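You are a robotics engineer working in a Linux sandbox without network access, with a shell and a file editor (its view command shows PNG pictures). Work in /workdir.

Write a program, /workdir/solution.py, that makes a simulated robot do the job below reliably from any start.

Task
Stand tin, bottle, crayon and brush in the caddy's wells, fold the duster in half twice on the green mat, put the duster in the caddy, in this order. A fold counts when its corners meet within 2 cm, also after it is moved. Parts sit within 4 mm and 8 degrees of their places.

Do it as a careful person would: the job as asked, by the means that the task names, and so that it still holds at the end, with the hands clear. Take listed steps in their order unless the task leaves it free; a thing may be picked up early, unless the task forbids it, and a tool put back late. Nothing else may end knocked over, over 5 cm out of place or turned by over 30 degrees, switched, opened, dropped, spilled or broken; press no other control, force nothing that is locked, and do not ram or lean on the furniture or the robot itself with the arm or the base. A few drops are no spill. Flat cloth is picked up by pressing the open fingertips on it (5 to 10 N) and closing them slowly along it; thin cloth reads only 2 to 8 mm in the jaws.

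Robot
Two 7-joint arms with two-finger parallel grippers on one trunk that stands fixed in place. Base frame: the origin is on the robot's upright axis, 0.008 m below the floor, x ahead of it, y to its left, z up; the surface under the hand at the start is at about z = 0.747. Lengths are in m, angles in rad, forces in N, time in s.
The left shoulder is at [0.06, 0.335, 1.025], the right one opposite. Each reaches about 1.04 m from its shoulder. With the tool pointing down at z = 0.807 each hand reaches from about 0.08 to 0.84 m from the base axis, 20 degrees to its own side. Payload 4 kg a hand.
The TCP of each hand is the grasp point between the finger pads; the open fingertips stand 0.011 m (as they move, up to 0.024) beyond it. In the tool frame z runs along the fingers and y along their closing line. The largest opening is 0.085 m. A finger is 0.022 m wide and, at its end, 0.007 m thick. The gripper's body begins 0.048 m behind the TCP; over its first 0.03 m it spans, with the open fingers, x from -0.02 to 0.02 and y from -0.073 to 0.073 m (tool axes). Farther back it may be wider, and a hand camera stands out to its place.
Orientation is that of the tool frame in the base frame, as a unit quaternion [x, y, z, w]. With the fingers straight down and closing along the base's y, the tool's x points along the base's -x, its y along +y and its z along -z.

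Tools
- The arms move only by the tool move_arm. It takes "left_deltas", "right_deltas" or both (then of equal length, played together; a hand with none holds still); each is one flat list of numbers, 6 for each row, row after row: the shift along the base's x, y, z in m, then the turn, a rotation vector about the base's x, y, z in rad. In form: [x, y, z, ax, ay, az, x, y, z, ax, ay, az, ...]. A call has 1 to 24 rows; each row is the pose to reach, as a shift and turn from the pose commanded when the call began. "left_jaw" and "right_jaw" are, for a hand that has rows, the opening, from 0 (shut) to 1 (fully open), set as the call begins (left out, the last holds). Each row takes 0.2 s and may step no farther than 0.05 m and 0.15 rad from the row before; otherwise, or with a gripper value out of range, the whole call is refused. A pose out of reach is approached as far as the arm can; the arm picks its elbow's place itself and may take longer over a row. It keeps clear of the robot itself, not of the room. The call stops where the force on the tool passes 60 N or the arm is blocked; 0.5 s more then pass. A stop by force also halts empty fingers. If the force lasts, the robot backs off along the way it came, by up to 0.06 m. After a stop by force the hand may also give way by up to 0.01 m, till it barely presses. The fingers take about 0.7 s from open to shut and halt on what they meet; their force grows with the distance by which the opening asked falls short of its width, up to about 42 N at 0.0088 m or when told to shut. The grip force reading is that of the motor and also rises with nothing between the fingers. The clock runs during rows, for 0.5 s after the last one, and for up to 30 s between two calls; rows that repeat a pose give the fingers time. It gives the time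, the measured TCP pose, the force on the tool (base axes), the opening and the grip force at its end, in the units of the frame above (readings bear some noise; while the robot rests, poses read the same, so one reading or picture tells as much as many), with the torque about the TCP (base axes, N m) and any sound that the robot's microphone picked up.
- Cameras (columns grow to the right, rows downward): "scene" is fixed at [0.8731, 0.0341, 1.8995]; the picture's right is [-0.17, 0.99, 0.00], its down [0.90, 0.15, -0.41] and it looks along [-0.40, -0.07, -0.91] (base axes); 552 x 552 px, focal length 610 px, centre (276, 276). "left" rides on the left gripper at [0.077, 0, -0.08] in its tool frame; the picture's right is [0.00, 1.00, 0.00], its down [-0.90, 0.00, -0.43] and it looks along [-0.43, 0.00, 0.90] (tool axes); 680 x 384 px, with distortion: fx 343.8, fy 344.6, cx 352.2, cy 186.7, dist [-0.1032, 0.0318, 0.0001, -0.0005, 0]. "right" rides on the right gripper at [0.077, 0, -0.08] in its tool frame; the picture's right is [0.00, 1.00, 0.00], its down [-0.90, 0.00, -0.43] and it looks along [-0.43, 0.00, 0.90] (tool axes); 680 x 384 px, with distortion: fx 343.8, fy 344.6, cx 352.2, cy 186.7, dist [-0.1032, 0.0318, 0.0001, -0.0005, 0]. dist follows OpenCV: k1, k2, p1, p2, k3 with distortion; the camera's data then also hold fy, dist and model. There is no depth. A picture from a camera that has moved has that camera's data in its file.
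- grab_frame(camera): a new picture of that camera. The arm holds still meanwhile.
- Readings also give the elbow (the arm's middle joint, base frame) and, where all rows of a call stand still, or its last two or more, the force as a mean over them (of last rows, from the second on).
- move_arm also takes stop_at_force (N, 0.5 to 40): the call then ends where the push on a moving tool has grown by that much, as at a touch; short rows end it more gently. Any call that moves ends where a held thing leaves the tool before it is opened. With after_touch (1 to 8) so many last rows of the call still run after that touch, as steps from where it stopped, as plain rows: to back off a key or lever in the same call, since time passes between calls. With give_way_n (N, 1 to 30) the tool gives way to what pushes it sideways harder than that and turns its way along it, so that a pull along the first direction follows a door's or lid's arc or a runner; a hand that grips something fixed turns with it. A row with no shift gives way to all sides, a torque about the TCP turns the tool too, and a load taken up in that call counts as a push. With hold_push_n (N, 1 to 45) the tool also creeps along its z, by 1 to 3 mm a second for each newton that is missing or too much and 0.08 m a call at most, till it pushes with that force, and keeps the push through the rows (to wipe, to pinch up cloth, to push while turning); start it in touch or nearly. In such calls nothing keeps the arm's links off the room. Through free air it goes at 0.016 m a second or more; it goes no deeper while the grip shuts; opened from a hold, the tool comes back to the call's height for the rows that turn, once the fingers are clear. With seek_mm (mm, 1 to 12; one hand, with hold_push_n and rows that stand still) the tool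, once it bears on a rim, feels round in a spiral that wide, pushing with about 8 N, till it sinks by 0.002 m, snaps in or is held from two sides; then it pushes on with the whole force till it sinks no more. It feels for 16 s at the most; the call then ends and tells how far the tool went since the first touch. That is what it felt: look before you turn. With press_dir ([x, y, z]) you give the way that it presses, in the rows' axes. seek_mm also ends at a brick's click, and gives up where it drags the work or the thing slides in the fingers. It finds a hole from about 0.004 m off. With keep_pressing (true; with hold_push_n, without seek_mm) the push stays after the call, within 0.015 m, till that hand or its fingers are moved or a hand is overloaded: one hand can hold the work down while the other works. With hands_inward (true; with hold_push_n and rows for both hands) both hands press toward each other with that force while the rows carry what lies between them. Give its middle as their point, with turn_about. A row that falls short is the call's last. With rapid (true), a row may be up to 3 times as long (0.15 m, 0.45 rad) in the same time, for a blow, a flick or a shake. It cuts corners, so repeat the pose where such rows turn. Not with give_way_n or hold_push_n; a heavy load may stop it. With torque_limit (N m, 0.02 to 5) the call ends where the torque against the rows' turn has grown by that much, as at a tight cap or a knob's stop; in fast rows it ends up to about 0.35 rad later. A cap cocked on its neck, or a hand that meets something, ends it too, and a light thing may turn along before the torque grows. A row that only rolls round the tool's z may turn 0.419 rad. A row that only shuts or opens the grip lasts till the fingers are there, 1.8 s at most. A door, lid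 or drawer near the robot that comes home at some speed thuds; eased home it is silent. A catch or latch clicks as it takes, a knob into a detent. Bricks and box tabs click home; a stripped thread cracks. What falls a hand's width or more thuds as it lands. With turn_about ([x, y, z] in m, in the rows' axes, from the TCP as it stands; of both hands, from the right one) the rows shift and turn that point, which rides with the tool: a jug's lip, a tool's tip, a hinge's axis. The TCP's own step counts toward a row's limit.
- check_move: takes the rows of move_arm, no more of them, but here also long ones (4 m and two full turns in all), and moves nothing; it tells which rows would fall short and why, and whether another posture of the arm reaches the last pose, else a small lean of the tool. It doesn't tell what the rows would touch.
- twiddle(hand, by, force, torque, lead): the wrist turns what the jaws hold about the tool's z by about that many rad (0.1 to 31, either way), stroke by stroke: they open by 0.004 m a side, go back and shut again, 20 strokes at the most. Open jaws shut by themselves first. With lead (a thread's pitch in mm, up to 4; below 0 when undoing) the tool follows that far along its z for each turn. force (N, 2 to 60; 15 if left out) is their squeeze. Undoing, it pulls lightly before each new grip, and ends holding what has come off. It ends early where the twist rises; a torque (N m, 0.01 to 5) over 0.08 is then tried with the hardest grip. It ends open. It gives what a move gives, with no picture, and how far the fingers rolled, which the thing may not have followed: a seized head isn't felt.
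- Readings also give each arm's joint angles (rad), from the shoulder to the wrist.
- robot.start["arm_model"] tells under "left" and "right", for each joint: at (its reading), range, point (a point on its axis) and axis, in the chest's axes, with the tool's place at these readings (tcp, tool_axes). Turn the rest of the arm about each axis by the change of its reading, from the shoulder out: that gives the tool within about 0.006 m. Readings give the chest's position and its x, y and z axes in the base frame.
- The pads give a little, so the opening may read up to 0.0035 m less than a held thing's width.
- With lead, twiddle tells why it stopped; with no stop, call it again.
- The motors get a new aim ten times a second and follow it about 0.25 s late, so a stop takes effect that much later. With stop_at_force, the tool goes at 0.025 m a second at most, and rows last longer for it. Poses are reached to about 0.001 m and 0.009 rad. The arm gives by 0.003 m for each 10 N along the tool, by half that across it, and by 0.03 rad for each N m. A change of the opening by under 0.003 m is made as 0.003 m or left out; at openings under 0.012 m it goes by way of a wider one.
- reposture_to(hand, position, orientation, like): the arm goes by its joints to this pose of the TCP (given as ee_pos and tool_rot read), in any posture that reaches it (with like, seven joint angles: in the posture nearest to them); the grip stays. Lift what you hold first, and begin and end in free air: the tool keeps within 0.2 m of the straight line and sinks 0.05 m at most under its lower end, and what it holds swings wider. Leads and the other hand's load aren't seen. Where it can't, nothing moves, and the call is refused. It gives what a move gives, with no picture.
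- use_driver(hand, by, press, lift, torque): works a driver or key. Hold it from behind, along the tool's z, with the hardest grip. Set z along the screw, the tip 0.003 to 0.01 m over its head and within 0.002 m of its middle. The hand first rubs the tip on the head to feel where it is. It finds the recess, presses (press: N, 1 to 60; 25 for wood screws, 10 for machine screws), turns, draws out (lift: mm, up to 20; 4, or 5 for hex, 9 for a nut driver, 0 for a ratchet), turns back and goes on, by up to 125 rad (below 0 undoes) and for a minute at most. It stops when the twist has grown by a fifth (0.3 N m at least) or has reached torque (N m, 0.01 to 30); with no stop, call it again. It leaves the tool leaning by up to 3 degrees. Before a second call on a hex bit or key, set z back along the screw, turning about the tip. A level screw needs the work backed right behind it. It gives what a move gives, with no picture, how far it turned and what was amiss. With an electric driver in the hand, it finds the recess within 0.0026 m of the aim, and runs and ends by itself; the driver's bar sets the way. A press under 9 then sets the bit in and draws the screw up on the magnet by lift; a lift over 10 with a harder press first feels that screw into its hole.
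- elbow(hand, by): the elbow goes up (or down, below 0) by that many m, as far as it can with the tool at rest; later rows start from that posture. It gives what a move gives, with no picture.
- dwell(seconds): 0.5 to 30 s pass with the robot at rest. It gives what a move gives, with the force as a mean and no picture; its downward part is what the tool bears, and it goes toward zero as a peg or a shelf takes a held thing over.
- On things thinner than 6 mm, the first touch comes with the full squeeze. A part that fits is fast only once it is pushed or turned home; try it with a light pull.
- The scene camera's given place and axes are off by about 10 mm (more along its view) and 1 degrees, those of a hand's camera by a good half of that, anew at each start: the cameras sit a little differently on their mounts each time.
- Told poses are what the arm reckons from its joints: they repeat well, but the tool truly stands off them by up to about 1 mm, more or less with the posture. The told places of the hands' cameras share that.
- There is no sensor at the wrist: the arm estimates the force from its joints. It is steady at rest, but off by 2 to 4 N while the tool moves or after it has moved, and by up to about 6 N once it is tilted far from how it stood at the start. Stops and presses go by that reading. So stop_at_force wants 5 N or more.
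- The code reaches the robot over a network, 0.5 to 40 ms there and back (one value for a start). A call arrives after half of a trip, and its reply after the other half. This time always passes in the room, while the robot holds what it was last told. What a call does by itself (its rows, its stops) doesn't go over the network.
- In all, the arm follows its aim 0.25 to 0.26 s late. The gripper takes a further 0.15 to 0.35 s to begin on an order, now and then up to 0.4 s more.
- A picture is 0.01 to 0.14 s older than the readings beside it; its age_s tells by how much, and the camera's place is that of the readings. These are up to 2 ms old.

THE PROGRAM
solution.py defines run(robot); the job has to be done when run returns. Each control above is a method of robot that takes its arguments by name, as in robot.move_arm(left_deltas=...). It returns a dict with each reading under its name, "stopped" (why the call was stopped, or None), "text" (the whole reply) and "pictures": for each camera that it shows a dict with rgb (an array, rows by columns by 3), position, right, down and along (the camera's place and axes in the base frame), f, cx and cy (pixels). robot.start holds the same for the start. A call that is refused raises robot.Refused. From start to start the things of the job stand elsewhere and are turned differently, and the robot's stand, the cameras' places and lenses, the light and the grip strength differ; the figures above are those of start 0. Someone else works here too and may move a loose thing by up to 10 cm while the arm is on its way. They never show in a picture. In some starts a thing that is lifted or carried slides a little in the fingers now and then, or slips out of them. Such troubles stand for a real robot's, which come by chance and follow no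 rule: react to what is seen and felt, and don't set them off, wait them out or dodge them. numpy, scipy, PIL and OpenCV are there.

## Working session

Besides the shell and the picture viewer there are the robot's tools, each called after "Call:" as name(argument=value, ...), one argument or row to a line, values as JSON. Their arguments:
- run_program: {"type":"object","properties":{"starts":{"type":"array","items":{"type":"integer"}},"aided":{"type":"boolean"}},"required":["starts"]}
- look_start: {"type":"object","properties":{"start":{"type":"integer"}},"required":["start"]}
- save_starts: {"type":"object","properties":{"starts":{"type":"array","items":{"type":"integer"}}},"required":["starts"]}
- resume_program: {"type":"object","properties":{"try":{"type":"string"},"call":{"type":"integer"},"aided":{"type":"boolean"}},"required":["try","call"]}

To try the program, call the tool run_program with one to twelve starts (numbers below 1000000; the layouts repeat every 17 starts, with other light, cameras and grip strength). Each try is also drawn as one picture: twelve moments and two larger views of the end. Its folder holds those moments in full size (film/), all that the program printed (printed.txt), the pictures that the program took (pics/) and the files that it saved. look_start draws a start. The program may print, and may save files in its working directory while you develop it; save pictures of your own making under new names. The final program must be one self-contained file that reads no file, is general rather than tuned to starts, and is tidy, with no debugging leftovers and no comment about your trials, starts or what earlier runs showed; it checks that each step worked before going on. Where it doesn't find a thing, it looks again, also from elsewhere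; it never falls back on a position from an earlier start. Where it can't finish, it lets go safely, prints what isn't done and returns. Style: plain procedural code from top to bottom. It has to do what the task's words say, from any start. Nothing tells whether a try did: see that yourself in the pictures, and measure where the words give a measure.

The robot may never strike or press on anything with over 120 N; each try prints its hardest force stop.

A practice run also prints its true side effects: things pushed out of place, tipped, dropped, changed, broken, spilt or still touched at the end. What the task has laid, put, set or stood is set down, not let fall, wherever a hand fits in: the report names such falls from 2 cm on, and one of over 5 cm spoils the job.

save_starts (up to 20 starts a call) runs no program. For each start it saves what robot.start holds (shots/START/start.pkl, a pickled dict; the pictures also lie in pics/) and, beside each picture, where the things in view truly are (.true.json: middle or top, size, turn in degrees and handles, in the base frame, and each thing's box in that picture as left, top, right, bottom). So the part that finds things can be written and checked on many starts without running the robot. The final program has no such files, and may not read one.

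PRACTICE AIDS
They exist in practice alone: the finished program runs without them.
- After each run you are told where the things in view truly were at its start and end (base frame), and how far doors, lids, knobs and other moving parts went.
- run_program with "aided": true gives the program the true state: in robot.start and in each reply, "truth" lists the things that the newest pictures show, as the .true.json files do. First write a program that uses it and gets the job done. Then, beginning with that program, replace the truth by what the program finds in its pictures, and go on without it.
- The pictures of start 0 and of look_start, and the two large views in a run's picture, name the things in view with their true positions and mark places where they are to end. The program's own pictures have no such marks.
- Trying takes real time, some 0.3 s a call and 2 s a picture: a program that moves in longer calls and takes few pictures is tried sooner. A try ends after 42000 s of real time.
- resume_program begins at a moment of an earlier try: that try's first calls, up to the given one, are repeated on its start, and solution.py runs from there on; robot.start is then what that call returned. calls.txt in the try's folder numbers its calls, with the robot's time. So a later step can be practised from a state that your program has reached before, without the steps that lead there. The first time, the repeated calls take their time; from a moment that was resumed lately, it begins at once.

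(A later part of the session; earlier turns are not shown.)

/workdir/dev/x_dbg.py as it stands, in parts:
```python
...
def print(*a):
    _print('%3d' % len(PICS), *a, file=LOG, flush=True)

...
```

```bash
cd /workdir && cat dev/h_fold.py dev/z_run.py dev/x_dbg.py; cat dev/w.sh dev/r.sh
```

```text
# ---------------------------------------------------------------- folding the duster

def bounds(sight, along):
    """The middle of the smallest rectangle round the outline, that of its axes which is nearest to `along`, and its size along and across that."""
    angle = np.radians(cv2.minAreaRect((1000 * sight["line"][:, :2]).astype(np.float32))[2])
    frame = [0, 0, bearing(along) + wrap(angle - bearing(along), np.pi / 2)]
    points = local(frame, sight["line"])
    return placed(frame, (points.min(0) + points.max(0)) / 2), heading(frame[2]), np.ptp(points, axis=0)[:2]


def fold_once(tips):
    """Lift the open duster by its middle line, so that its halves hang together, and lay them down as one.

    The crease comes toward the robot, and the right hand keeps hold of it. Gives the sight of it and the way the crease faces, or None."""
    aside = workplace([0.56, 0.19, 0])[1]
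    centre = at_height(workplace([0.48 + 0.45 * aside, aside, 0]), 0)
    middles = (tips + np.roll(tips, 1, 0)) / 2
    k = np.argmax(local(S["work"], middles)[:, 1])
    line = middles[k] - middles[k - 2]
    along, crease = unit(line + np.cross(UP, middles[k - 1] - middles[k - 3])), -heading(bearing(centre + [0.2, 0, 0]))
    spin = wrap(bearing(crease) - np.pi / 2 - bearing(along))
    ridges = {hand: (tips.mean(0) - SENSE[hand] * (line @ along / 2 - 0.035) * along, bearing(along)) for hand in HANDS}
    if not (take_cloth(ridges, spin, either_way=False) and lay_out(HANDS, spin, centre + 0.06 * crease, crease, SIDE / 2 - 0.02, roll=0.45, over=0.03)):
        return None
    release(["left"], 0.045 * crease)
    travel("left", *overlook("left", centre), JAW)
    sight = read_duster([look("left")], centre, 0.36)
    if sight["area"] < 0.38 * SIDE ** 2:
        return None
    _, crease, size = bounds(sight, crease)
    print('FOLD1', size.round(3), 'area %.3f' % (sight["area"] / SIDE ** 2), gaps())  # DBG
    return (sight, crease) if np.hypot(2 * size[0] - SIDE, size[1] - SIDE) < 0.03 else None


def farthest(line, out):
    """The tip of an outline along `out`; where two layers end a little apart, the point between their tips."""
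    return np.mean([line[np.argmax(line @ heading(bearing(out) + aside))] for aside in (-0.5, 0.5)], 0)


def corner_of(hand, near, first, second):
    """The outermost corner of the layers near this place along two directions, from the hand's camera; or None."""
    line = read_duster([look(hand)], near, 0.08)["line"]
    if not len(line):
        return None
    line = line[np.linalg.norm(line - line[np.argmax(line @ (first + second))], axis=1) < 0.035]
    return at_height((line @ first).max() * first + (line @ second).max() * second, 0)


def corner_on_pad(hand, out):
    """How far the corner that lies on the finger toward `out` reaches up its pad, and beyond its middle; or None."""
    (place, axes), view = tool_pose(hand), look(hand)
    beyond, depth = [each.ravel() for each in np.meshgrid(np.arange(-0.004, 0.045, 0.0005), np.arange(0.004, 0.04, 0.0005))]
    pad = np.stack([beyond, np.full_like(depth, np.sign(axes[:, 1] @ out) * (opening(hand) / 2 - 0.002)), tip_reach(opening(hand)) - depth], 1)
    cloth = sample(colours(view)["cloth"], project(view, place + pad @ axes.T)) > 0.9
    k = np.argmax(np.where(cloth, beyond + depth, -1))
    return (depth[k], beyond[k]) if cloth.sum() > 100 else None


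def scoop_pose(spot, along, out, height=0.002, width=JAW):
    """The tool pose that leans toward `out`, with its camera toward `along` and its lower fingertip at the spot."""
    axes = turn(SCOOP * np.cross(UP, out)) @ tool_axes(bearing(along))
    return tip_pose(spot - width / 2 * np.cos(SCOOP) * out, height, axes, width)


def scoop_jaws(hand, spot, along, out, width):
    """Bring the jaws to this opening in steps, the lower finger staying at the spot."""
    for step in np.linspace(opening(hand), width, int(abs(width - opening(hand)) / 0.015) + 2)[1:]:
        if step > opening(hand):
            go(hand, *scoop_pose(spot, along, out, 0.004, step))
        set_jaw(hand, step, wait=2 if step else 4)
        go(hand, *scoop_pose(spot, along, out, 0.004, step))


def trace_crease(corner, along, out):
    """Let the crease run through the right hand's opened fingers up to this corner, and close on it there."""
    spot = corner - 0.016 * out - 0.018 * along
    held = at_height(fingertips("right"), 0)
    scoop_jaws("right", held, along, out, 0.028)
    if not go("right", *scoop_pose(spot - 0.05 * along, along, out, width=0.028), speed=0.06, wait=1):
        return False
    corner = corner_of("right", corner, along, out)
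    if corner is None:
        return False
    spot += ((corner - spot) @ along - 0.018) * along
    go("right", *scoop_pose(spot, along, out, width=0.028), speed=0.04, wait=1)
    S['oc']('crease', "right")  # DBG
    scoop_jaws("right", spot, along, out, 0.0)
    return holds_cloth("right")


def trace_hem(spot, corner, along, out):
    """Slip a finger of the left hand under the hem where it is raised, run it along to the corner, and close on both layers.

    Gives where the corner is in the fingers, as corner_on_pad does."""
    way_in = [scoop_pose(spot + step, along, out, height) for step, height in (
        (0.08 * out, 0.1), (0.06 * out, 0.02), (0.04 * out, 0.002), (0.0, 0.002), (0.025 * along, 0.002))]
    if not (travel("left", *way_in[0], JAW) and move(speed=0.07, wait=1, left=way_in[1:])):
        return None
    corner = corner_of("left", corner, along, out)
    if corner is None:
        return None
    spot = corner - 0.012 * along - 0.015 * out
    grip = go("left", *scoop_pose(spot, along, out), speed=0.04, wait=1) and corner_on_pad("left", out)
    S['oc']('traced %s' % mm(grip or 0), "left")  # DBG
    if grip:
        scoop_jaws("left", spot, along, out, 0.0)
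    return grip if holds_cloth("left") else None


def fold_again(sight, crease):
    """Take the left end of the halved duster by its crease and its loose corners, and turn that half over onto the other.

    Tells whether the hands held it all the way."""
    way = np.cross(UP, crease)
    closed, loose, target = [farthest(sight["line"], unit(out)) for out in (crease - way, -crease - way, way - crease)]
    oc = watcher(target, way)  # DBG
    S['oc'] = oc  # DBG

    def axes(hand, angle):
        if hand == "left":
            return turn((0.6 * np.cos(angle) + 0.15) * np.cross(way, UP)) @ tool_axes(bearing(-crease))
        return turn(0.65 * np.cross(UP, crease)) @ tool_axes(bearing(-way) - angle)

    def turn_over(marks):
        goals = {"left": target - (np.clip(grip[0], 0.012, 0.021) - 0.008) * way + grip[1] * crease, "right": target - 0.017 * way + (SIDE / 2 - 0.028) * crease}
        return move(speed=0.08, wait=1, **{hand: [
            reaching_pose(hand, starts[hand] + part * (goals[hand] - starts[hand]), height, axes(hand, angle))
            for part, height, angle in marks] for hand in HANDS}) and all(map(holds_cloth, HANDS))

    travel("left", *scoop_pose(closed - 0.14 * way - 0.08 * crease, -crease, -way, 0.15))
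    if not trace_crease(closed, -way, crease):
        return False
    starts = {"right": fingertips("right") + 0.01 * way - 0.02 * crease}
    go("right", *reaching_pose("right", starts["right"], 0.065, axes("right", 0.3)), speed=0.05, wait=1)
    grip = trace_hem(starts["right"] - 0.018 * crease, loose, -crease, -way)
    if not grip:
        return False
    oc('closed', 'left')  # DBG
    starts["left"] = fingertips("left")
    if not turn_over([(0.15, 0.045, 1.0), (0.35, 0.085, 1.4), (0.55, 0.095, 1.9), (0.75, 0.07, 2.4), (0.88, 0.04, 2.8)]):
        return False
    target = corner_of("left", target, way, -crease)
    oc('aim %s' % target, 'left')  # DBG
    if target is None or not turn_over([(1.0, 0.005, 3.14)]):
        return False
    oc('down', 'left')  # DBG
    set_jaw("right", 0.016)
    go("right", *reaching_pose("right", fingertips("right") + 0.02 * crease, 0.01, axes("right", 3.14), 0.016), speed=0.05)
    go("right", *reaching_pose("right", fingertips("right") + 0.03 * crease + 0.02 * way, 0.05, axes("right", 3.14), 0.016), speed=0.05)
    oc('right off', 'left')  # DBG
    park("right")
    shift("left", 0.003 * UP, width=0.014, wait=4)
    go("left", *reaching_pose("left", fingertips("left") + 0.012 * way, 0.04, axes("left", 3.14), 0.016), speed=0.05)
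    oc('away', 'left')  # DBG
    return True


def take_folded(sight, crease):
    """Raise the folded duster's closed corner with the left hand, run a finger of the right under the creases to their end, and close on it.

    Tells whether the right hand holds all layers there."""
    way = np.cross(UP, crease)
    out, along, slant = unit(crease + way), unit(way - crease), (turn(0.15 * UP) @ way, turn(0.15 * UP) @ crease)
    closed, corner = farthest(sight["line"], -along), farthest(sight["line"], out)
    oc = watcher(farthest(sight["line"], along), way)  # DBG
    park("left")
    waiting = corner - 0.06 * way + 0.07 * crease
    reposture("right", *scoop_pose(waiting, *slant, 0.13), like=[0.9, 0.6, 0.0, 2.0, -1.0, -0.5, -1.4])
    if not (go("right", *scoop_pose(waiting, *slant, 0.08), JAW) and nip_corner("left", closed, -along, -out)):
        return False
    oc('nipped', 'left')  # DBG
    held, axes = closed - 0.005 * crease, turn(0.65 * np.cross(way, UP)) @ tool_axes(bearing(-out) - 0.15)
    go("left", *reaching_pose("left", held, 0.07, axes), speed=0.05, wait=1)
    oc('raised', 'right', 0.12)  # DBG
    line = read_duster([look("right")], corner, 0.12)["line"]
    if not (len(line) and holds_cloth("left")):
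        return False
    corner = farthest(line, out)
    edge = heading(bearing(corner - held))
    entry, spot = held + 0.05 * edge - 0.014 * crease, corner - 0.016 * out + 0.008 * along
    if not move(speed=0.06, right=[scoop_pose(place, *slant, height) for place, height in (
            (entry + 0.06 * crease + 0.03 * way, 0.02), (entry + 0.05 * crease, 0.002), (entry, 0.002), (entry, 0.002),
            (corner - 0.045 * edge - 0.018 * crease, 0.002))]):
        shift("right", 0.04 * way + 0.01 * crease + 0.003 * UP, speed=0.08)
        return False
    go("left", *reaching_pose("left", held - 0.026 * along, 0.008, axes), speed=0.05)
    oc('under', 'right', 0.1)  # DBG
    move(speed=0.04, wait=1, right=[scoop_pose(spot - 0.012 * way, *slant), scoop_pose(spot, along, out)])
    print('on pad', mm(corner_on_pad("right", out) or 0)); oc('traced', 'right')  # DBG
    scoop_jaws("right", spot, along, out, 0.0)
    set_jaw("left", 0.016)
    shift("left", -0.04 * way + 0.03 * UP, speed=0.06)
    park("left")
    if not (holds_cloth("right") and carry_cloth(["right"], [(spot - 0.025 * out, 0.045, 0.0, 0.5 * along)], speed=0.06, wait=1)):
        return False
    view = look("right")
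    left_lying = sample(colours(view)["cloth"], project(view, level_grid(spot - 0.004 * out, 0.008, 0.002, 0.001))).mean()
    oc('lifted %.2f' % left_lying, 'right', 0.1)  # DBG
    if left_lying > 0.3:
        go("right", *scoop_pose(spot, along, out, 0.006, 0.0), speed=0.06)
    return left_lying <= 0.3


def lay_in_tray(out):
    """Hang the folded duster from the held corner, which points along `out`, and draw it into the tray over a corner of the rim.

    Tells whether it lies there as it was folded."""
    hold, length, tray = at_height(fingertips("right"), 0), SIDE / np.sqrt(2) - 0.028, placed(S["caddy"], TRAY)
    direction = max((heading(S["caddy"][2] + quarter * np.pi / 4) for quarter in (1, 3)), key=lambda each: each @ out)
    lifts = [(hold - back * out, height, 0.0, roll * np.cross(UP, out)) for back, height, roll in (
        (0.01, 0.07, 0.4), (0.09, length, 0.1), (0.1, length + 0.1, 0.0))]
    spin = wrap(bearing(direction) - bearing(out))
    if not (carry_cloth(["right"], lifts, speed=0.08, wait=2) and lay_out(
            ["right"], spin, tray + 0.086 * direction + 0.01 * np.cross(UP, direction), direction, length, roll=0.4, floor=TRAY_FLOOR + 0.002, over=0.08)):
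        return False
    print('LAID', opening('right'))  # DBG
    release(["right"], 0.025 * direction)
    sight = see_duster(tray)
    size, reach = bounds(sight, direction)[2], np.abs(local(S["caddy"], sight["line"]) - TRAY)[:, :2].max()
    print('STOWED', size.round(3), 'area %.3f' % (sight["area"] / SIDE ** 2), gaps(), round(reach, 3), 'off', mm(local([*tray[:2], bearing(direction)], bounds(sight, direction)[0])), 'turn %.0f' % np.degrees(wrap(bearing(bounds(sight, direction)[1]) - S["caddy"][2], np.pi / 2)))  # DBG
    print('   own', own(direction))  # DBG
    return np.abs(size - SIDE / 2).max() < 0.025 and reach < TRAY_HALF + 0.008


def stow_duster(sight, crease):
    """Take the twice folded duster off the mat and lay it in the tray. Tells whether it lies there as it was folded."""
    for _ in range(4):
        check_caddy([0, 0, CADDY_TOP])
        sight = see_duster(sight["line"].mean(0))
        _, crease, size = bounds(sight, crease)
        print('FOLD2', size.round(3), 'area %.3f' % (sight["area"] / SIDE ** 2), gaps(), own(np.cross(UP, crease)))  # DBG
        if np.abs(size - SIDE / 2).max() > 0.018:
            return False
        if take_folded(sight, crease):
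            return lay_in_tray(unit(crease + np.cross(UP, crease)))
        put_down()
    return False


def put_duster_away():
    """Spread the duster, fold it twice and stow it; where a step goes wrong, begin again with spreading it."""
    S["work"] = workplace([0.53, 0.12, 0])
    print('CLOTH', S["work"].round(3))  # DBG
    for attempt in range(8):
        tips = spread_duster(np.vstack([S["heap"], at_height(S["work"], 0)]).mean(0), anew=attempt > 0)
        print('FLAT', S["now"]["time"])  # DBG
        halved = fold_once(tips)
        if halved and fold_again(*halved) and stow_duster(*halved):
            return
        print('REDO', S["now"]["time"], [opening(h) for h in HANDS]); peek()  # DBG
        put_down()
        if S["now"]["time"] > S.get('redo', 1e9): break  # DBG
    raise RuntimeError("the duster would not stay folded")


# ---------------------------------------------------------------- the job

def give_up():
    """Lower what the hands still hold till it bears, and let go of it."""
    for hand in HANDS:
        if 0.0012 < opening(hand) < 0.06:
            shift(hand, min(S["table"] + 0.01 - fingertips(hand)[2], 0) * UP, stop_at_force=6)
            let_go(hand, opening(hand))


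def run(robot):
    S.clear()
    S.update(robot=robot, now=robot.start, table=TABLE_GUESS, poses={}, mount={camera: np.zeros(6) for camera in HANDS + ("scene",)})
    S.update(limit=750, redo=600, n=turn_number())  # DBG
    to_do = [f"stand the {name} in its well" for name in THINGS] + ["fold the duster twice and put it in the caddy"]
    try:
        learn_bench()
        for name in THINGS:
            stand_thing(name)
            to_do.pop(0)
        put_duster_away()
        to_do.pop(0)
        to_do += [f"stand the {name} in its well" for name in THINGS if not stands_in_well(name)]
    except (RuntimeError, robot.Refused) as trouble:
        print("Stopped:", trouble)
        give_up()
    except Exception:  # DBG
        import traceback; traceback.print_exc(file=LOG); traceback.print_exc()  # DBG
    for hand in HANDS:
        park(hand)
    for step in to_do:
        print("Not done:", step)
    save()  # DBG


import pickle, time, sys
PICS = []
NAMES = {'tin': 'wax tin', 'bottle': 'oil bottle', 'crayon': 'filler crayon', 'brush': 'buffing brush'}
np.set_printoptions(suppress=True, linewidth=200)
def keep(view, reply):
    f = sys._getframe(2); tags = []
    while f is not None and len(tags) < 3: tags.append(f.f_code.co_name); f = f.f_back
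    PICS.append(dict(view, truth=reply.get('truth'), tag='<'.join(tags), t=S['now']['time'], S={k: (dict(v) if isinstance(v, dict) else v) for k, v in S.items() if k not in ('robot', 'now', 'truth', 'oc')}))
    for t in reply.get('truth') or []:
        S.setdefault('truth', {})[t['name'] + ('' if 'centre' in t else ' top')] = t
def tr(name, key=None):
    t = S.get('truth', {}).get(NAMES.get(name, name))
    if t is None: return np.nan if key else ''
    return np.array(t[key]) if key else ' '.join(str(t[k]) for k in ('centre', 'yaw', 'tilt', 'own_corners', 'lies_open') if k in t)
def save():
    pickle.dump(PICS, open('pics.pkl', 'wb'))
def say(tag, h):
    n = S['now']
    extra = [l for l in n['text'].split('\n') if not l.startswith(('left_', 'right_', 'time', 'chest', 'left joints', 'right joints'))]
    print(tag, n['time'], h, n[h + '_ee_pos'], 'F', n[h + '_ft_force'], 'w', n[h + '_gripper_width'], 'gf', n[h + '_gripper_force'], 'q', np.round(n[h + '_joint angles'], 1).tolist(), [e[:150] for e in extra] or '')
_print = print
LOG = open('log.txt', 'w')
def print(*a):
    _print('%3d' % len(PICS), *a, file=LOG, flush=True)

MOVES = open('moves.txt', 'w')
def trace(paths):
    n = S['now']
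    for h in paths: _print(len(PICS), n['time'], h, n[h + '_ee_pos'], np.round(n[h + '_joint angles'], 1).tolist(), n[h + '_ft_force'], n[h + '_gripper_width'], file=MOVES, flush=True)

def ortho(views, centre, half, n=360):
    g = level_grid(centre, half, 2 * half / n, 0.001)[:n, :n][::-1, ::-1]
    num = den = 0
    for k, v in enumerate(views):
        px = project(v, g); w = (sample(unhidden(v), px) + 1e-3) * sample(np.ones(v['rgb'].shape[:2]), px) * (1 if k == 0 else 1e-2)
        num = num + sample(v['rgb'], px) * w[..., None]; den = den + w[..., None]
    a = np.ascontiguousarray((num / np.maximum(den, 1e-9)).astype(np.uint8))
    return a, lambda p: (int((centre[1] + half - p[1]) / (2 * half) * n - .5), int((centre[0] + half - p[0]) / (2 * half) * n - .5))
def sketch(s, centre, half):
    if half > .3 and len(s['line']): centre = (s['line'].max(0) + s['line'].min(0)) / 2; half = max(.13, np.ptp(s['line'], axis=0).max() / 2 + .03)
    a, px = ortho(s['views'], centre, half)
    for p in s['line'][::2]: cv2.circle(a, px(p), 0, (0, 255, 255))
    for c in s['corners']: cv2.circle(a, px(c['tip']), 3, (255, 0, 0)); cv2.putText(a, '%d' % (100 * c['rating']), px(c['tip']), 0, .45, (255, 255, 255))
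    oc = tr('duster', 'own_corners')
    if np.ndim(oc):
        for p in oc: cv2.drawMarker(a, px(p), (0, 0, 255), cv2.MARKER_CROSS, 7)
        for c in s['corners']:
            if c['rating'] > .08: print('      corner', c['tip'][:2].round(3), 'r %.2f' % c['rating'], np.round(c['info'], 1), np.round(c['lengths'], 2), 'd %.0f' % (1000 * np.linalg.norm(oc - c['tip'], axis=1).min()))
    print('  duster area %.4f' % s['area'], tr('duster'))
    cv2.putText(a, str(len(PICS)), (3, 14), 0, .5, (255, 255, 255))
    cv2.imwrite('d%03d.png' % len(PICS), a[..., ::-1])
def peek():
    a = look('scene')['rgb']; a = cv2.resize(a[60:500, 80:520], (360, 360), interpolation=cv2.INTER_AREA)
    print('  peek', [opening(h) for h in HANDS], tr('duster'))
    cv2.putText(a, str(len(PICS)), (3, 14), 0, .5, (255, 255, 255)); cv2.imwrite('d%03d.png' % len(PICS), a[..., ::-1])
def resume(robot):
    import glob
    d = min((pickle.load(open(f, 'rb')) for f in glob.glob('/workdir/dev/rp/*.pkl')), key=lambda d: abs(d['t'] - robot.start['time']) / 100 + np.linalg.norm(d['p'] - robot.start['left_ee_pos']))
    S.clear(); S.update(d['S']); S.update(robot=robot, now=robot.start); S.setdefault('grip', {})
def snap(hand, p, half=0.06):
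    v = look(hand); c = project(v, p); r = int(half * v['f'] / np.linalg.norm(p - v['position']))
    a = cv2.getRectSubPix(v['rgb'], (2 * r, 2 * r), (float(c[0]), float(c[1]))); a = cv2.resize(a, (360, 360), interpolation=cv2.INTER_CUBIC)
    cv2.putText(a, str(len(PICS)), (3, 14), 0, .5, (255, 255, 255)); cv2.imwrite('d%03d.png' % len(PICS), a[..., ::-1])
def gaps():
    c = tr('duster', 'own_corners')
    if not np.ndim(c): return ''
    return 'gaps %s z %s' % ([int(1000 * np.linalg.norm(c[i] - c[j])) for i, j in ((0, 1), (2, 3), (1, 2), (3, 0), (0, 2), (1, 3))], (1000 * (c[:, 2] - S['table'])).round())
def mm(a): return np.round(1000 * np.array(a)).astype(int)
def peek():
    v = look('scene'); p = tr('duster', 'centre'); c = project(v, p); r = int(0.22 * v['f'] / np.linalg.norm(p - v['position']))
    a = cv2.getRectSubPix(v['rgb'], (2 * r, 2 * r), (float(c[0]), float(c[1]))); a = cv2.resize(a, (360, 360), interpolation=cv2.INTER_CUBIC)
    print('  peek', [opening(h) for h in HANDS], gaps())
    cv2.putText(a, str(len(PICS)), (3, 14), 0, .5, (255, 255, 255)); cv2.imwrite('d%03d.png' % len(PICS), a[..., ::-1])
def own(out):
    c = tr('duster', 'own_corners')
    return mm(local([*c.mean(0)[:2], bearing(out)], c)).tolist() if np.ndim(c) else ''
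def turn_number():
    import os
    k = len(os.listdir('/workdir/dev/count')); open('/workdir/dev/count/%d' % k, 'w'); return k
def watcher(origin, way):
    frame = [*origin[:2], bearing(way)]
    def oc(tag, hand='scene', half=0.07):
        peek() if hand == 'scene' else snap(hand, fingertips(hand), half)
        c = tr('duster', 'own_corners')
        print('  ', tag, mm(local(frame, c)).tolist() if np.ndim(c) else '', [opening(h) for h in HANDS])
    return oc
def kinks():
    c = tr('duster', 'own_corners')
    if not np.ndim(c): return ''
    d = c[0] - c.mean(0)
    r = min((least_squares(lambda p: (p[:2] + SIDE / 2 ** .5 * np.array([heading(p[2] + sg * k * np.pi / 2)[:2] for k in range(4)]) - c[:, :2]).ravel(), np.r_[c.mean(0)[:2], bearing(d)], loss='cauchy', f_scale=.005) for sg in (1, -1)), key=lambda r: r.cost)
    return ' '.join('%d/%d' % (1000 * e, 1000 * z) for e, z in zip(np.linalg.norm(r.fun.reshape(4, 2), axis=1), c[:, 2] - S['table']))
def peek():
    v = look('scene'); p = tr('duster', 'centre'); p = p if np.ndim(p) else at_height(S['work'], 0); c = project(v, p); r = int(0.25 * v['f'] / np.linalg.norm(p - v['position']))
    a = cv2.getRectSubPix(v['rgb'], (2 * r, 2 * r), (float(c[0]), float(c[1]))); a = cv2.resize(a, (360, 360), interpolation=cv2.INTER_CUBIC)
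    print('  peek', [opening(h) for h in HANDS], gaps())
    cv2.putText(a, str(len(PICS)), (3, 14), 0, .5, (255, 255, 255)); cv2.imwrite('d%03d.png' % len(PICS), a[..., ::-1])
def show(tag, p):
    v = PICS[-1]; a = v['rgb'].copy(); c = tr('duster', 'own_corners')
    if np.ndim(c):
        for q in project(v, c): cv2.drawMarker(a, (int(q[0]), int(q[1])), (0, 0, 255), cv2.MARKER_CROSS, 7)
    if p is not None: cv2.circle(a, tuple(int(x) for x in project(v, p)), 4, (255, 0, 0))
    print('  ', tag, None if p is None else mm(p - S['table'] * UP), '' if p is None or not np.ndim(c) else 'err %s next %d' % (mm(p - c[np.argmin(c[:, 2])]), 1000 * np.diff(np.sort(c[:, 2]))[0]), [opening(h) for h in HANDS])
    a = np.ascontiguousarray(a[:360, 172:532][::(1 if v['down'][2] < 0.5 else -1), ::(1 if v['down'][2] < 0.5 else -1)]); cv2.putText(a, '%d %s' % (len(PICS), tag), (3, 14), 0, .5, (255, 255, 255)); cv2.imwrite('d%03d.png' % len(PICS), a[..., ::-1])
VARS = [dict(off=0.045), dict(off=0.06), dict(off=0.075)]
#!/bin/bash
# w.sh scale ncols run[:first[:last]]... ; only the pictures of rounds unless ALL=1
cd /workdir; python3 - "$@" <<'P'
import sys,glob,cv2,re,os,numpy as np
sc,nc=float(sys.argv[1]),int(sys.argv[2]); ims=[]
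for a in sys.argv[3:]:
    R,*ab=a.split(':'); ab=[int(x) for x in ab]+[0,9999][len(ab):]; R='runs/'+R
    ns={int(l.split()[0]) for l in open(R+'/log.txt') if re.search('ROUND|FOLD|STOWED',l)}
    ims+=[cv2.imread(f) for f in sorted(glob.glob(R+'/d[0-9]*.png')) for n in [int(f.split('/d')[-1][:3])] if ab[0]<=n<=ab[1] and (os.environ.get('ALL') or n in ns)]
    if not os.environ.get('PACK'): ims+=[np.zeros((360,360,3),np.uint8)]*(-len(ims)%nc)
ims+=[np.zeros((360,360,3),np.uint8)]*(-len(ims)%nc)
o=np.vstack([np.hstack(ims[i:i+nc]) for i in range(0,len(ims),nc)]);cv2.imwrite('dev/t.png',cv2.resize(o,None,fx=sc,fy=sc,interpolation=cv2.INTER_AREA))
P
#!/bin/bash
# r.sh n scale ncols : logs and all pictures of the last n runs
cd /workdir; for r in $(ls runs | tail -${1:-1}); do echo $r; dev/l.sh $r "duster area|  corner |peek|left the tool"; done; ALL=1 dev/w.sh ${2:-0.75} ${3:-4} $(ls runs | tail -${1:-1})
```

```bash
cd /workdir && for s in 136 137 140 141 142 143 148 149; do echo == $s; grep -E "ROUND|VAR|ACT| C \[" runs/110_start$s/log.txt | cut -c1-190; done
```

```text
== 136
 38 ROUND 0 184.8 area 0.22 1110 h [26 14  0 36] depth [49 45  3 20] [ 40 277  83 271] [273 287] True 
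 38 VAR {'off': 0.075}
 40 ROUND 1 234.0 area 0.22 0011 h [10  2 57 10] depth [27 20  8  5] [ 89 291 104 276] [294 304] False 
 40 VAR {'off': 0.045}
 47 ACT c
 49 ROUND 2 322.3 area 0.20 0000 h [ 2  8 29  4] depth [26 63 20 35] [147 182 152 185] [236 238] True 
 49 VAR {'off': 0.06}
 56 ACT c
 57       C [ 20  -1 -43] BD [[-235, 1, -90], [-217, -2, 33]]
 58       C [ 20  -1 -43] BD [[5, 4, -73], [22, -11, 88]]
 58 ACT h
 62 ROUND 3 429.1 area 0.19 0000 h [30 -5  6  3] depth [38  9 44 37] [186 154 188 154] [242 241] True 
 62 VAR {'off': 0.075}
 69 ACT c
 71 ROUND 4 496.4 area 0.16 1000 h [ 1  0 31  0] depth [ 7 38 53 22] [136 156 134 160] [206 210] True 
 71 VAR {'off': 0.045}
 78 ACT o
 85 ACT o
 92 ACT c
 93       C [ 15   0 -27] BD [[-256, 24, 94], [-248, 30, 75]]
 94       C [ 15   0 -27] BD [[-21, 24, 118], [-4, 26, 112]]
 94 ACT h
 98 ROUND 5 657.0 area 0.56 0000 h [74  3  4 84] depth [52 62  7 22] [128 338 256 431] [453 393] False 
 98 VAR {'off': 0.06}
105 ACT c
106       C [ 11   0 -33] BD [[-266, -20, 101], [-213, -16, 71]]
107       C [  8   0 -32] BD [[-31, -72, 61], [-20, -19, 25]]
107 ACT h
== 137
 38 ROUND 0 186.5 area 0.23 0010 h [29 11 -1  8] depth [66 43  4 17] [115 269 139 265] [290 300] True 
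 38 VAR {'off': 0.06}
 45 ACT c
 46       C [-1  0  5] BD [[-258, 8, 66], [-250, -50, 5]]
 47       C [-1  0  5] BD [[-28, 20, 88], [-17, -47, 83]]
 49 ROUND 1 291.0 area 0.33 1011 h [ 3 11  3 29] depth [35 62 55  1] [247 186 156 223] [220 337] True 
 49 VAR {'off': 0.075}
 51 ROUND 2 320.3 area 0.23 1000 h [ 6  9  5 20] depth [16 24 34 39] [252 125 272 103] [275 296] True 
 51 VAR {'off': 0.045}
 58 ACT o
 65 ACT c
 66       C [ 15  -1 -44] BD [[-256, -51, -34], [-245, -20, 34]]
 67       C [ 15  -1 -44] BD [[-20, 3, -50], [-1, -1, -72]]
 67 ACT h
 71 ROUND 3 450.6 area 0.47 0000 h [ 6 -6  7 -4] depth [72  9  4 62] [439 111 438  85] [451 447] True 
 71 VAR {'off': 0.06}
 75 ROUND 4 480.2 area 0.18 0000 h [15  2 12  3] depth [21 34 43  1] [177 165 136 171] [214 242] True 
 75 VAR {'off': 0.075}
 82 ACT c
 83       C [  7   0 -33] BD [[-265, -55, 11], [-230, -26, 53]]
 84       C [  7   0 -33] BD [[-28, -50, 87], [7, -75, 65]]
 84 ACT h
 88 ROUND 5 601.0 area 0.52 0100 h [24  0 -1  8] depth [26 11  4 86] [191 272 296 301] [415 325] True 
 88 VAR {'off': 0.045}
 95 ACT c
 96       C [15  0  9] BD [[-261, -67, -35], [-250, 55, 16]]
 97       C [15  0  9] BD [[-28, 5, -74], [-12, 54, 31]]
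 97 ACT h
101 ROUND 6 715.8 area 0.96 1111 h [ 1  4  0 92] depth [ 4  3  5 11] [310 314 309 298] [437 433] True 1/6 3/0 12/3 3/2
103 ROUND 7 734.0 area 0.99 1111 h [1 3 1 5] depth [4 2 3 5] [315 315 315 312] [445 443] True 1/6 1/0 2/2 0/2
== 140
 38 ROUND 0 186.5 area 0.22 0010 h [34 42  0 21] depth [64 42 12 12] [112 254 145 235] [264 286] True 
 38 VAR {'off': 0.06}
 45 ACT o
 52 ACT c
 53       C [ 11   1 -26] BD [[-251, -66, 0], [-248, -36, -26]]
 55 ROUND 1 319.8 area 0.19 0001 h [15 24  9 13] depth [ 3 50  6 79] [111 131 232 176] [265 171] False 
 55 VAR {'off': 0.075}
 62 ACT c
 63       C [ 11   0 -32] BD [[-267, 35, 90], [-230, -79, 26]]
 64       C [ 11   0 -32] BD [[-34, 32, 128], [9, -86, 80]]
 64 ACT h
 68 ROUND 2 438.4 area 0.52 1100 h [22  0  7  0] depth [10  5  7 61] [351 242 313 107] [404 331] True 
 68 VAR {'off': 0.045}
 75 ACT c
 76       C [ 20   0 -21] BD [[-254, 54, 21], [-246, -48, -19]]
 77       C [ 20   0 -22] BD [[-17, 55, 49], [-10, -4, -72]]
 77 ACT h
 81 ROUND 3 544.7 area 0.95 1101 h [1 6 6 0] depth [ 2  2  4 13] [314 316 304 299] [436 435] True 2/5 11/3 15/1 1/0
 83 ROUND 4 563.6 area 0.98 1111 h [0 4 6 0] depth [3 2 4 7] [318 315 315 309] [447 442] True 1/3 1/3 5/0 1/0
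== 141
 43 ROUND 0 214.6 area 0.22 1010 h [37 29  1 20] depth [79 39  7 14] [ 60 246 143 243] [230 287] True 
 43 VAR {'off': 0.045}
 50 ACT c
 51       C [ 43  15 -21] BD [[-222, -33, 32], [-207, -15, -71]]
 52       C [ 43  15 -21] BD [[11, -40, 31], [31, 11, -60]]
 52 ACT h
 58 ROUND 1 346.8 area 0.41 0000 h [ 0 -2  2  8] depth [54 13 16 40] [409 177 399  82] [432 411] False 
 58 VAR {'off': 0.06}
 60 ROUND 2 399.6 area 0.32 1000 h [14 10 21  8] depth [22 24 58 43] [171 251 134 275] [285 321] True 
 60 VAR {'off': 0.075}
 67 ACT c
 68       C [ 3 22  9] BD [[-268, -35, -34], [-217, 54, 4]]
 69       C [ 4 23  8] BD [[-27, -7, -41], [19, 49, 64]]
 69 ACT h
 73 ROUND 3 513.9 area 0.88 0101 h [-1  2  8 22] depth [ 5  7 13 13] [289 311 299 298] [436 409] False 0/0 24/12 56/0 18/0
 73 VAR {'off': 0.045}
 75 ROUND 4 554.2 area 0.34 0110 h [10  4 -1 21] depth [ 6 73  7 19] [311  84 306 108] [322 322] True 
 75 VAR {'off': 0.06}
 77 ROUND 5 606.0 area 0.27 0010 h [36 23  7 24] depth [36 53 21 38] [299 127 302  90] [312 327] True 
 77 VAR {'off': 0.075}
 84 ACT c
 85       C [ 16  11 -33] BD [[-240, 18, 127], [-219, -31, -52]]
 86       C [ 17  11 -33] BD [[-9, -25, 156], [23, -20, -60]]
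 86 ACT h
 90 ROUND 6 717.2 area 0.94 1101 h [3 4 0 8] depth [ 4  6 16 13] [309 314 299 299] [438 425] True 1/0 32/0 19/1 2/0
 90 VAR {'off': 0.045}
 97 ACT c
 98       C [-15 -10 -34] BD [[-276, 31, 69], [-252, 37, 38]]
 99       C [-14 -10 -34] BD [[-37, 33, 97], [-15, 38, 75]]
== 142
 38 ROUND 0 190.0 area 0.22 0010 h [32 24 22 37] depth [72 48 12 17] [128 258 125 256] [285 287] True 
 38 VAR {'off': 0.075}
 45 ACT c
 46       C [16  0 -7] BD [[-267, -40, -21], [-254, 25, 38]]
 47       C [16  0 -7] BD [[-28, 7, 24], [-17, -40, 107]]
 47 ACT h
 53 ROUND 1 303.6 area 0.56 0000 h [-3  4  2 -1] depth [65 63  6 16] [210 271 263 364] [422 361] False 
 53 VAR {'off': 0.045}
 60 ACT c
 61       C [ 17   0 -40] BD [[-265, 29, 71], [-234, -18, 9]]
 62       C [ 17   0 -40] BD [[-26, 31, 102], [3, -4, -72]]
 62 ACT h
 66 ROUND 2 416.1 area 0.97 1111 h [ 7  2 -1  5] depth [ 8  4  5 10] [311 311 305 303] [431 438] True 3/0 12/0 3/1 4/6
 68 ROUND 3 434.4 area 0.99 1111 h [ 7 -3 -1  3] depth [6 3 4 6] [314 315 313 313] [442 445] True 0/0 3/0 1/0 3/6
== 143
 39 ROUND 0 202.7 area 0.23 1010 h [28 25 -2 19] depth [41 34 20 22] [184 156 151 249] [197 309] True 
 39 VAR {'off': 0.045}
 42 ROUND 1 279.6 area 0.18 0010 h [5 1 6 3] depth [67 19  3 25] [181 137 183 148] [230 231] True 
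 42 VAR {'off': 0.06}
 49 ACT o
 56 ACT c
 57       C [ 13   0 -34] BD [[-267, 32, 41], [-253, -59, -33]]
 58       C [ 13   0 -34] BD [[-31, 29, 85], [-14, 0, -49]]
 58 ACT h
 62 ROUND 2 422.7 area 0.97 0111 h [-1  3  6  0] depth [13  5  2 12] [317 311 314 301] [449 431] False 14/0 1/3 4/8 1/3
 62 VAR {'off': 0.075}
 69 ACT c
 70       C [ 10   1 -18] BD [[-270, 64, 37], [-237, 44, 40]]
 71       C [ 10   1 -18] BD [[-32, 65, 86], [-2, 37, 98]]
 71 ACT h
 75 ROUND 3 535.4 area 0.49 0100 h [ 3  2 15  3] depth [41  5  4 63] [183 246 306 276] [397 302] False 
 75 VAR {'off': 0.045}
 82 ACT c
 83       C [ 14   1 -41] BD [[-259, 74, 31], [-218, 16, 25]]
 84       C [ 14   1 -41] BD [[-31, 24, 87], [6, 3, -72]]
 84 ACT h
 88 ROUND 4 649.3 area 0.96 0111 h [ 0 -6  3 -3] depth [15  4  6 15] [316 315 310 298] [442 435] False 14/1 10/0 1/0 0/7
 88 VAR {'off': 0.06}
 95 ACT c
 96       C [ 17   1 -40] BD [[-252, 72, 80], [-233, -70, -6]]
 98 ROUND 5 749.8 area 0.35 0000 h [ 0 12 18 23] depth [43 28 15 20] [ 74 349 150 342] [353 370] True 
 98 VAR {'off': 0.075}
== 148
 38 ROUND 0 201.6 area 0.24 0010 h [32 20  1 31] depth [71 42  2 17] [110 278 142 270] [296 307] True 
 38 VAR {'off': 0.075}
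 45 ACT c
 46       C [ 41  10 -21] BD [[-233, 49, 58], [-228, -4, -64]]
 48 ROUND 1 308.6 area 0.26 1000 h [25 28 13 36] depth [ 9 32 36 45] [ 83 332 122 327] [349 339] True 
 48 VAR {'off': 0.045}
 55 ACT c
 56       C [ 14   4 -58] BD [[-263, -59, 7], [-222, 71, 9]]
 57       C [ 14   4 -59] BD [[-26, -62, 25], [20, -5, -76]]
 57 ACT h
 61 ROUND 2 417.9 area 0.91 1110 h [ 5  0  9 10] depth [ 6 10  5 56] [284 309 310 317] [440 423] True 2/0 142/4 1/5 4/4
 61 VAR {'off': 0.06}
 68 ACT c
 69       C [ 10   0 -13] BD [[-274, -12, -47], [-259, -16, -52]]
 70       C [ 10   0 -13] BD [[-37, -1, -10], [-20, 1, -25]]
 70 ACT h
 74 ROUND 3 531.8 area 0.46 0000 h [ 6  0 12  0] depth [87 12  2 57] [305 158 405 255] [434 376] True 
 74 VAR {'off': 0.075}
 81 ACT c
 82       C [ 36  28 -44] BD [[-222, -44, -30], [-212, 28, 91]]
 83       C [ 31  34 -40] BD [[10, -28, 0], [18, 21, 142]]
 83 ACT h
 87 ROUND 4 640.7 area 0.74 1101 h [ 8  5 24 10] depth [ 4 12  6 19] [216 314 259 312] [413 371] True 
 87 VAR {'off': 0.045}
 94 ACT c
 96 ROUND 5 721.4 area 0.29 1000 h [ 4 18 25 35] depth [12 36 60 48] [116 305 128 304] [327 329] True 
 96 VAR {'off': 0.06}
103 ACT c
104       C [  4  -2 -63] BD [[-271, -8, 25], [-203, -68, -24]]
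105       C [  5  -3 -63] BD [[-36, -30, 57], [34, -55, -7]]
105 ACT h
== 149
 38 ROUND 0 185.3 area 0.22 1010 h [32 13 14 31] depth [58 49  8 23] [ 67 241 123 258] [235 290] True 
 38 VAR {'off': 0.06}
 45 ACT c
 46       C [ 12   0 -40] BD [[-257, -37, 72], [-240, -51, 53]]
 47       C [ 12   0 -40] BD [[-17, -53, 120], [-3, -69, 40]]
 47 ACT h
 51 ROUND 1 294.5 area 0.56 0000 h [ -3   5   7 -20] depth [63 74 15  9] [222 261 265 351] [413 362] False 
 51 VAR {'off': 0.075}
 58 ACT c
 59       C [ 5 14 -9] BD [[-271, -10, 11], [-220, -66, -15]]
 60       C [  2  18 -11] BD [[-36, -5, -42], [13, -30, 118]]
 60 ACT h
 64 ROUND 2 399.2 area 0.86 0101 h [ 2  5 10 25] depth [13  4 13 15] [292 303 291 304] [430 411] False 52/0 23/3 1/9 32/0
 64 VAR {'off': 0.045}
 71 ACT c
 72       C [ 17   0 -25] BD [[-137, 30, 31], [-130, 13, 35]]
 73       C [ 17   0 -25] BD [[92, 8, 78], [95, 45, 45]]
 73 ACT h
 79 ROUND 3 503.9 area 0.46 0110 h [-14   3  13   5] depth [16 11 13 55] [107 307 222 342] [389 327] False 
 79 VAR {'off': 0.06}
 86 ACT c
 87       C [14  0  3] BD [[-263, 36, -13], [-251, -51, 7]]
 88       C [14  0  3] BD [[-24, 6, -75], [-15, -47, 41]]
 88 ACT h
 92 ROUND 4 616.7 area 0.95 0111 h [ 2 -4  1 -3] depth [22  6  5  9] [319 310 299 312] [438 438] False 4/0 13/4 3/0 4/9
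 92 VAR {'off': 0.075}
 99 ACT c
100       C [ 18   2 -58] BD [[-251, -34, 67], [-117, -44, 42]]
101       C [ 17   3 -58] BD [[-17, -45, 96], [110, -67, 51]]
101 ACT h
105 ROUND 5 734.1 area 0.66 0100 h [ 1  3 14 13] depth [38 41  8 23] [223 267 259 362] [428 356] False 
105 VAR {'off': 0.045}
112 ACT c
113       C [ 2  5 21] BD [[-279, 24, -66], [-225, -74, 5]]
114       C [ 3  9 19] BD [[-39, -1, -79], [13, -66, -4]]
114 ACT h
```

```bash
cd /workdir && dev/w.sh 0.6 8 110_start136 110_start137 110_start141 110_start143 110_start148 110_start149
```

```text
(no output)
```

View /workdir/dev/t.png

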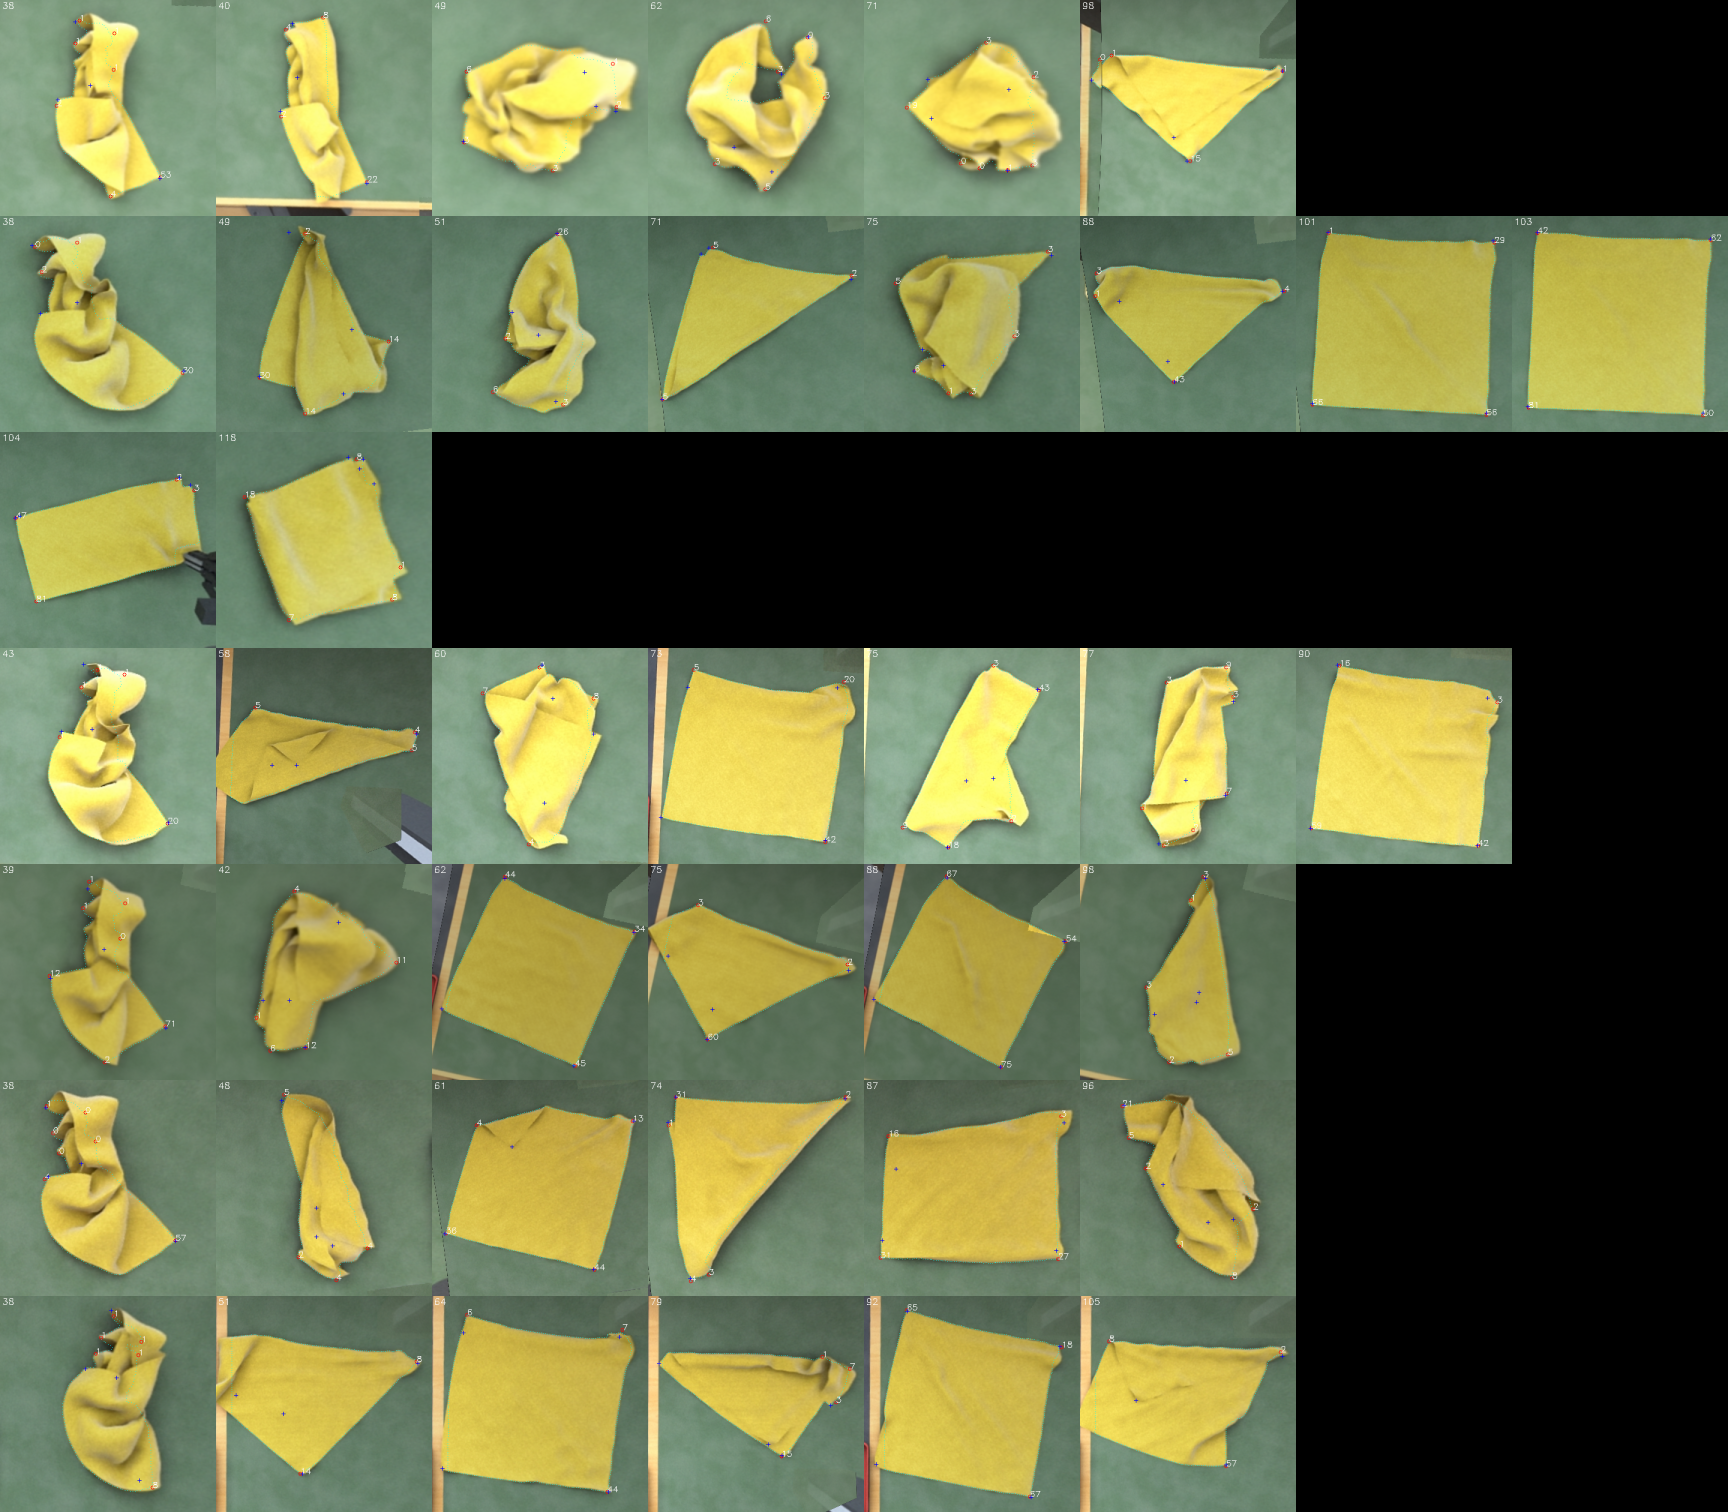

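```bash
cd /workdir && cat > dev/jaws.py <<'E'
import sys,glob,re,cv2,numpy as np
rows={'good':[], 'crease':[], 'both':[], 'other':[]}
for R in sorted(glob.glob('runs/%s_*'%sys.argv[1])):
    L=open(R+'/log.txt').read().split('\n')
    for i,l in enumerate(L):
        if re.search(r'\d+ +shut None',l) and 'BD' in L[i+1]:
            n=int(l.split()[0]); bd=np.array(eval(L[i+1].split('BD')[1]))
            inj=(np.abs(bd[:,1])<13)&(bd[:,2]<0)
            kind='both' if inj.all() else 'good' if inj.any() else 'crease'
            ims=[cv2.imread(R+'/d%03d.png'%k) for k in (n-3,n-2,n-1)]
            im=np.hstack(ims); cv2.putText(im,R[-3:]+' '+kind,(100,14),0,.6,(0,255,255),2)
            rows[kind].append(im)
print({k:len(v) for k,v in rows.items()})
ims=[im for k in sys.argv[2].split(',') for im in rows[k]]
nc=3; ims+=[np.zeros_like(ims[0])]*(-len(ims)%nc)
o=np.vstack([np.hstack(ims[i:i+nc]) for i in range(0,len(ims),nc)]);cv2.imwrite('dev/t.png',cv2.resize(o,None,fx=.58,fy=.58,interpolation=cv2.INTER_AREA))
E
python3 dev/jaws.py 110 good
```

```text
{'good': 15, 'crease': 14, 'both': 2, 'other': 0}
```

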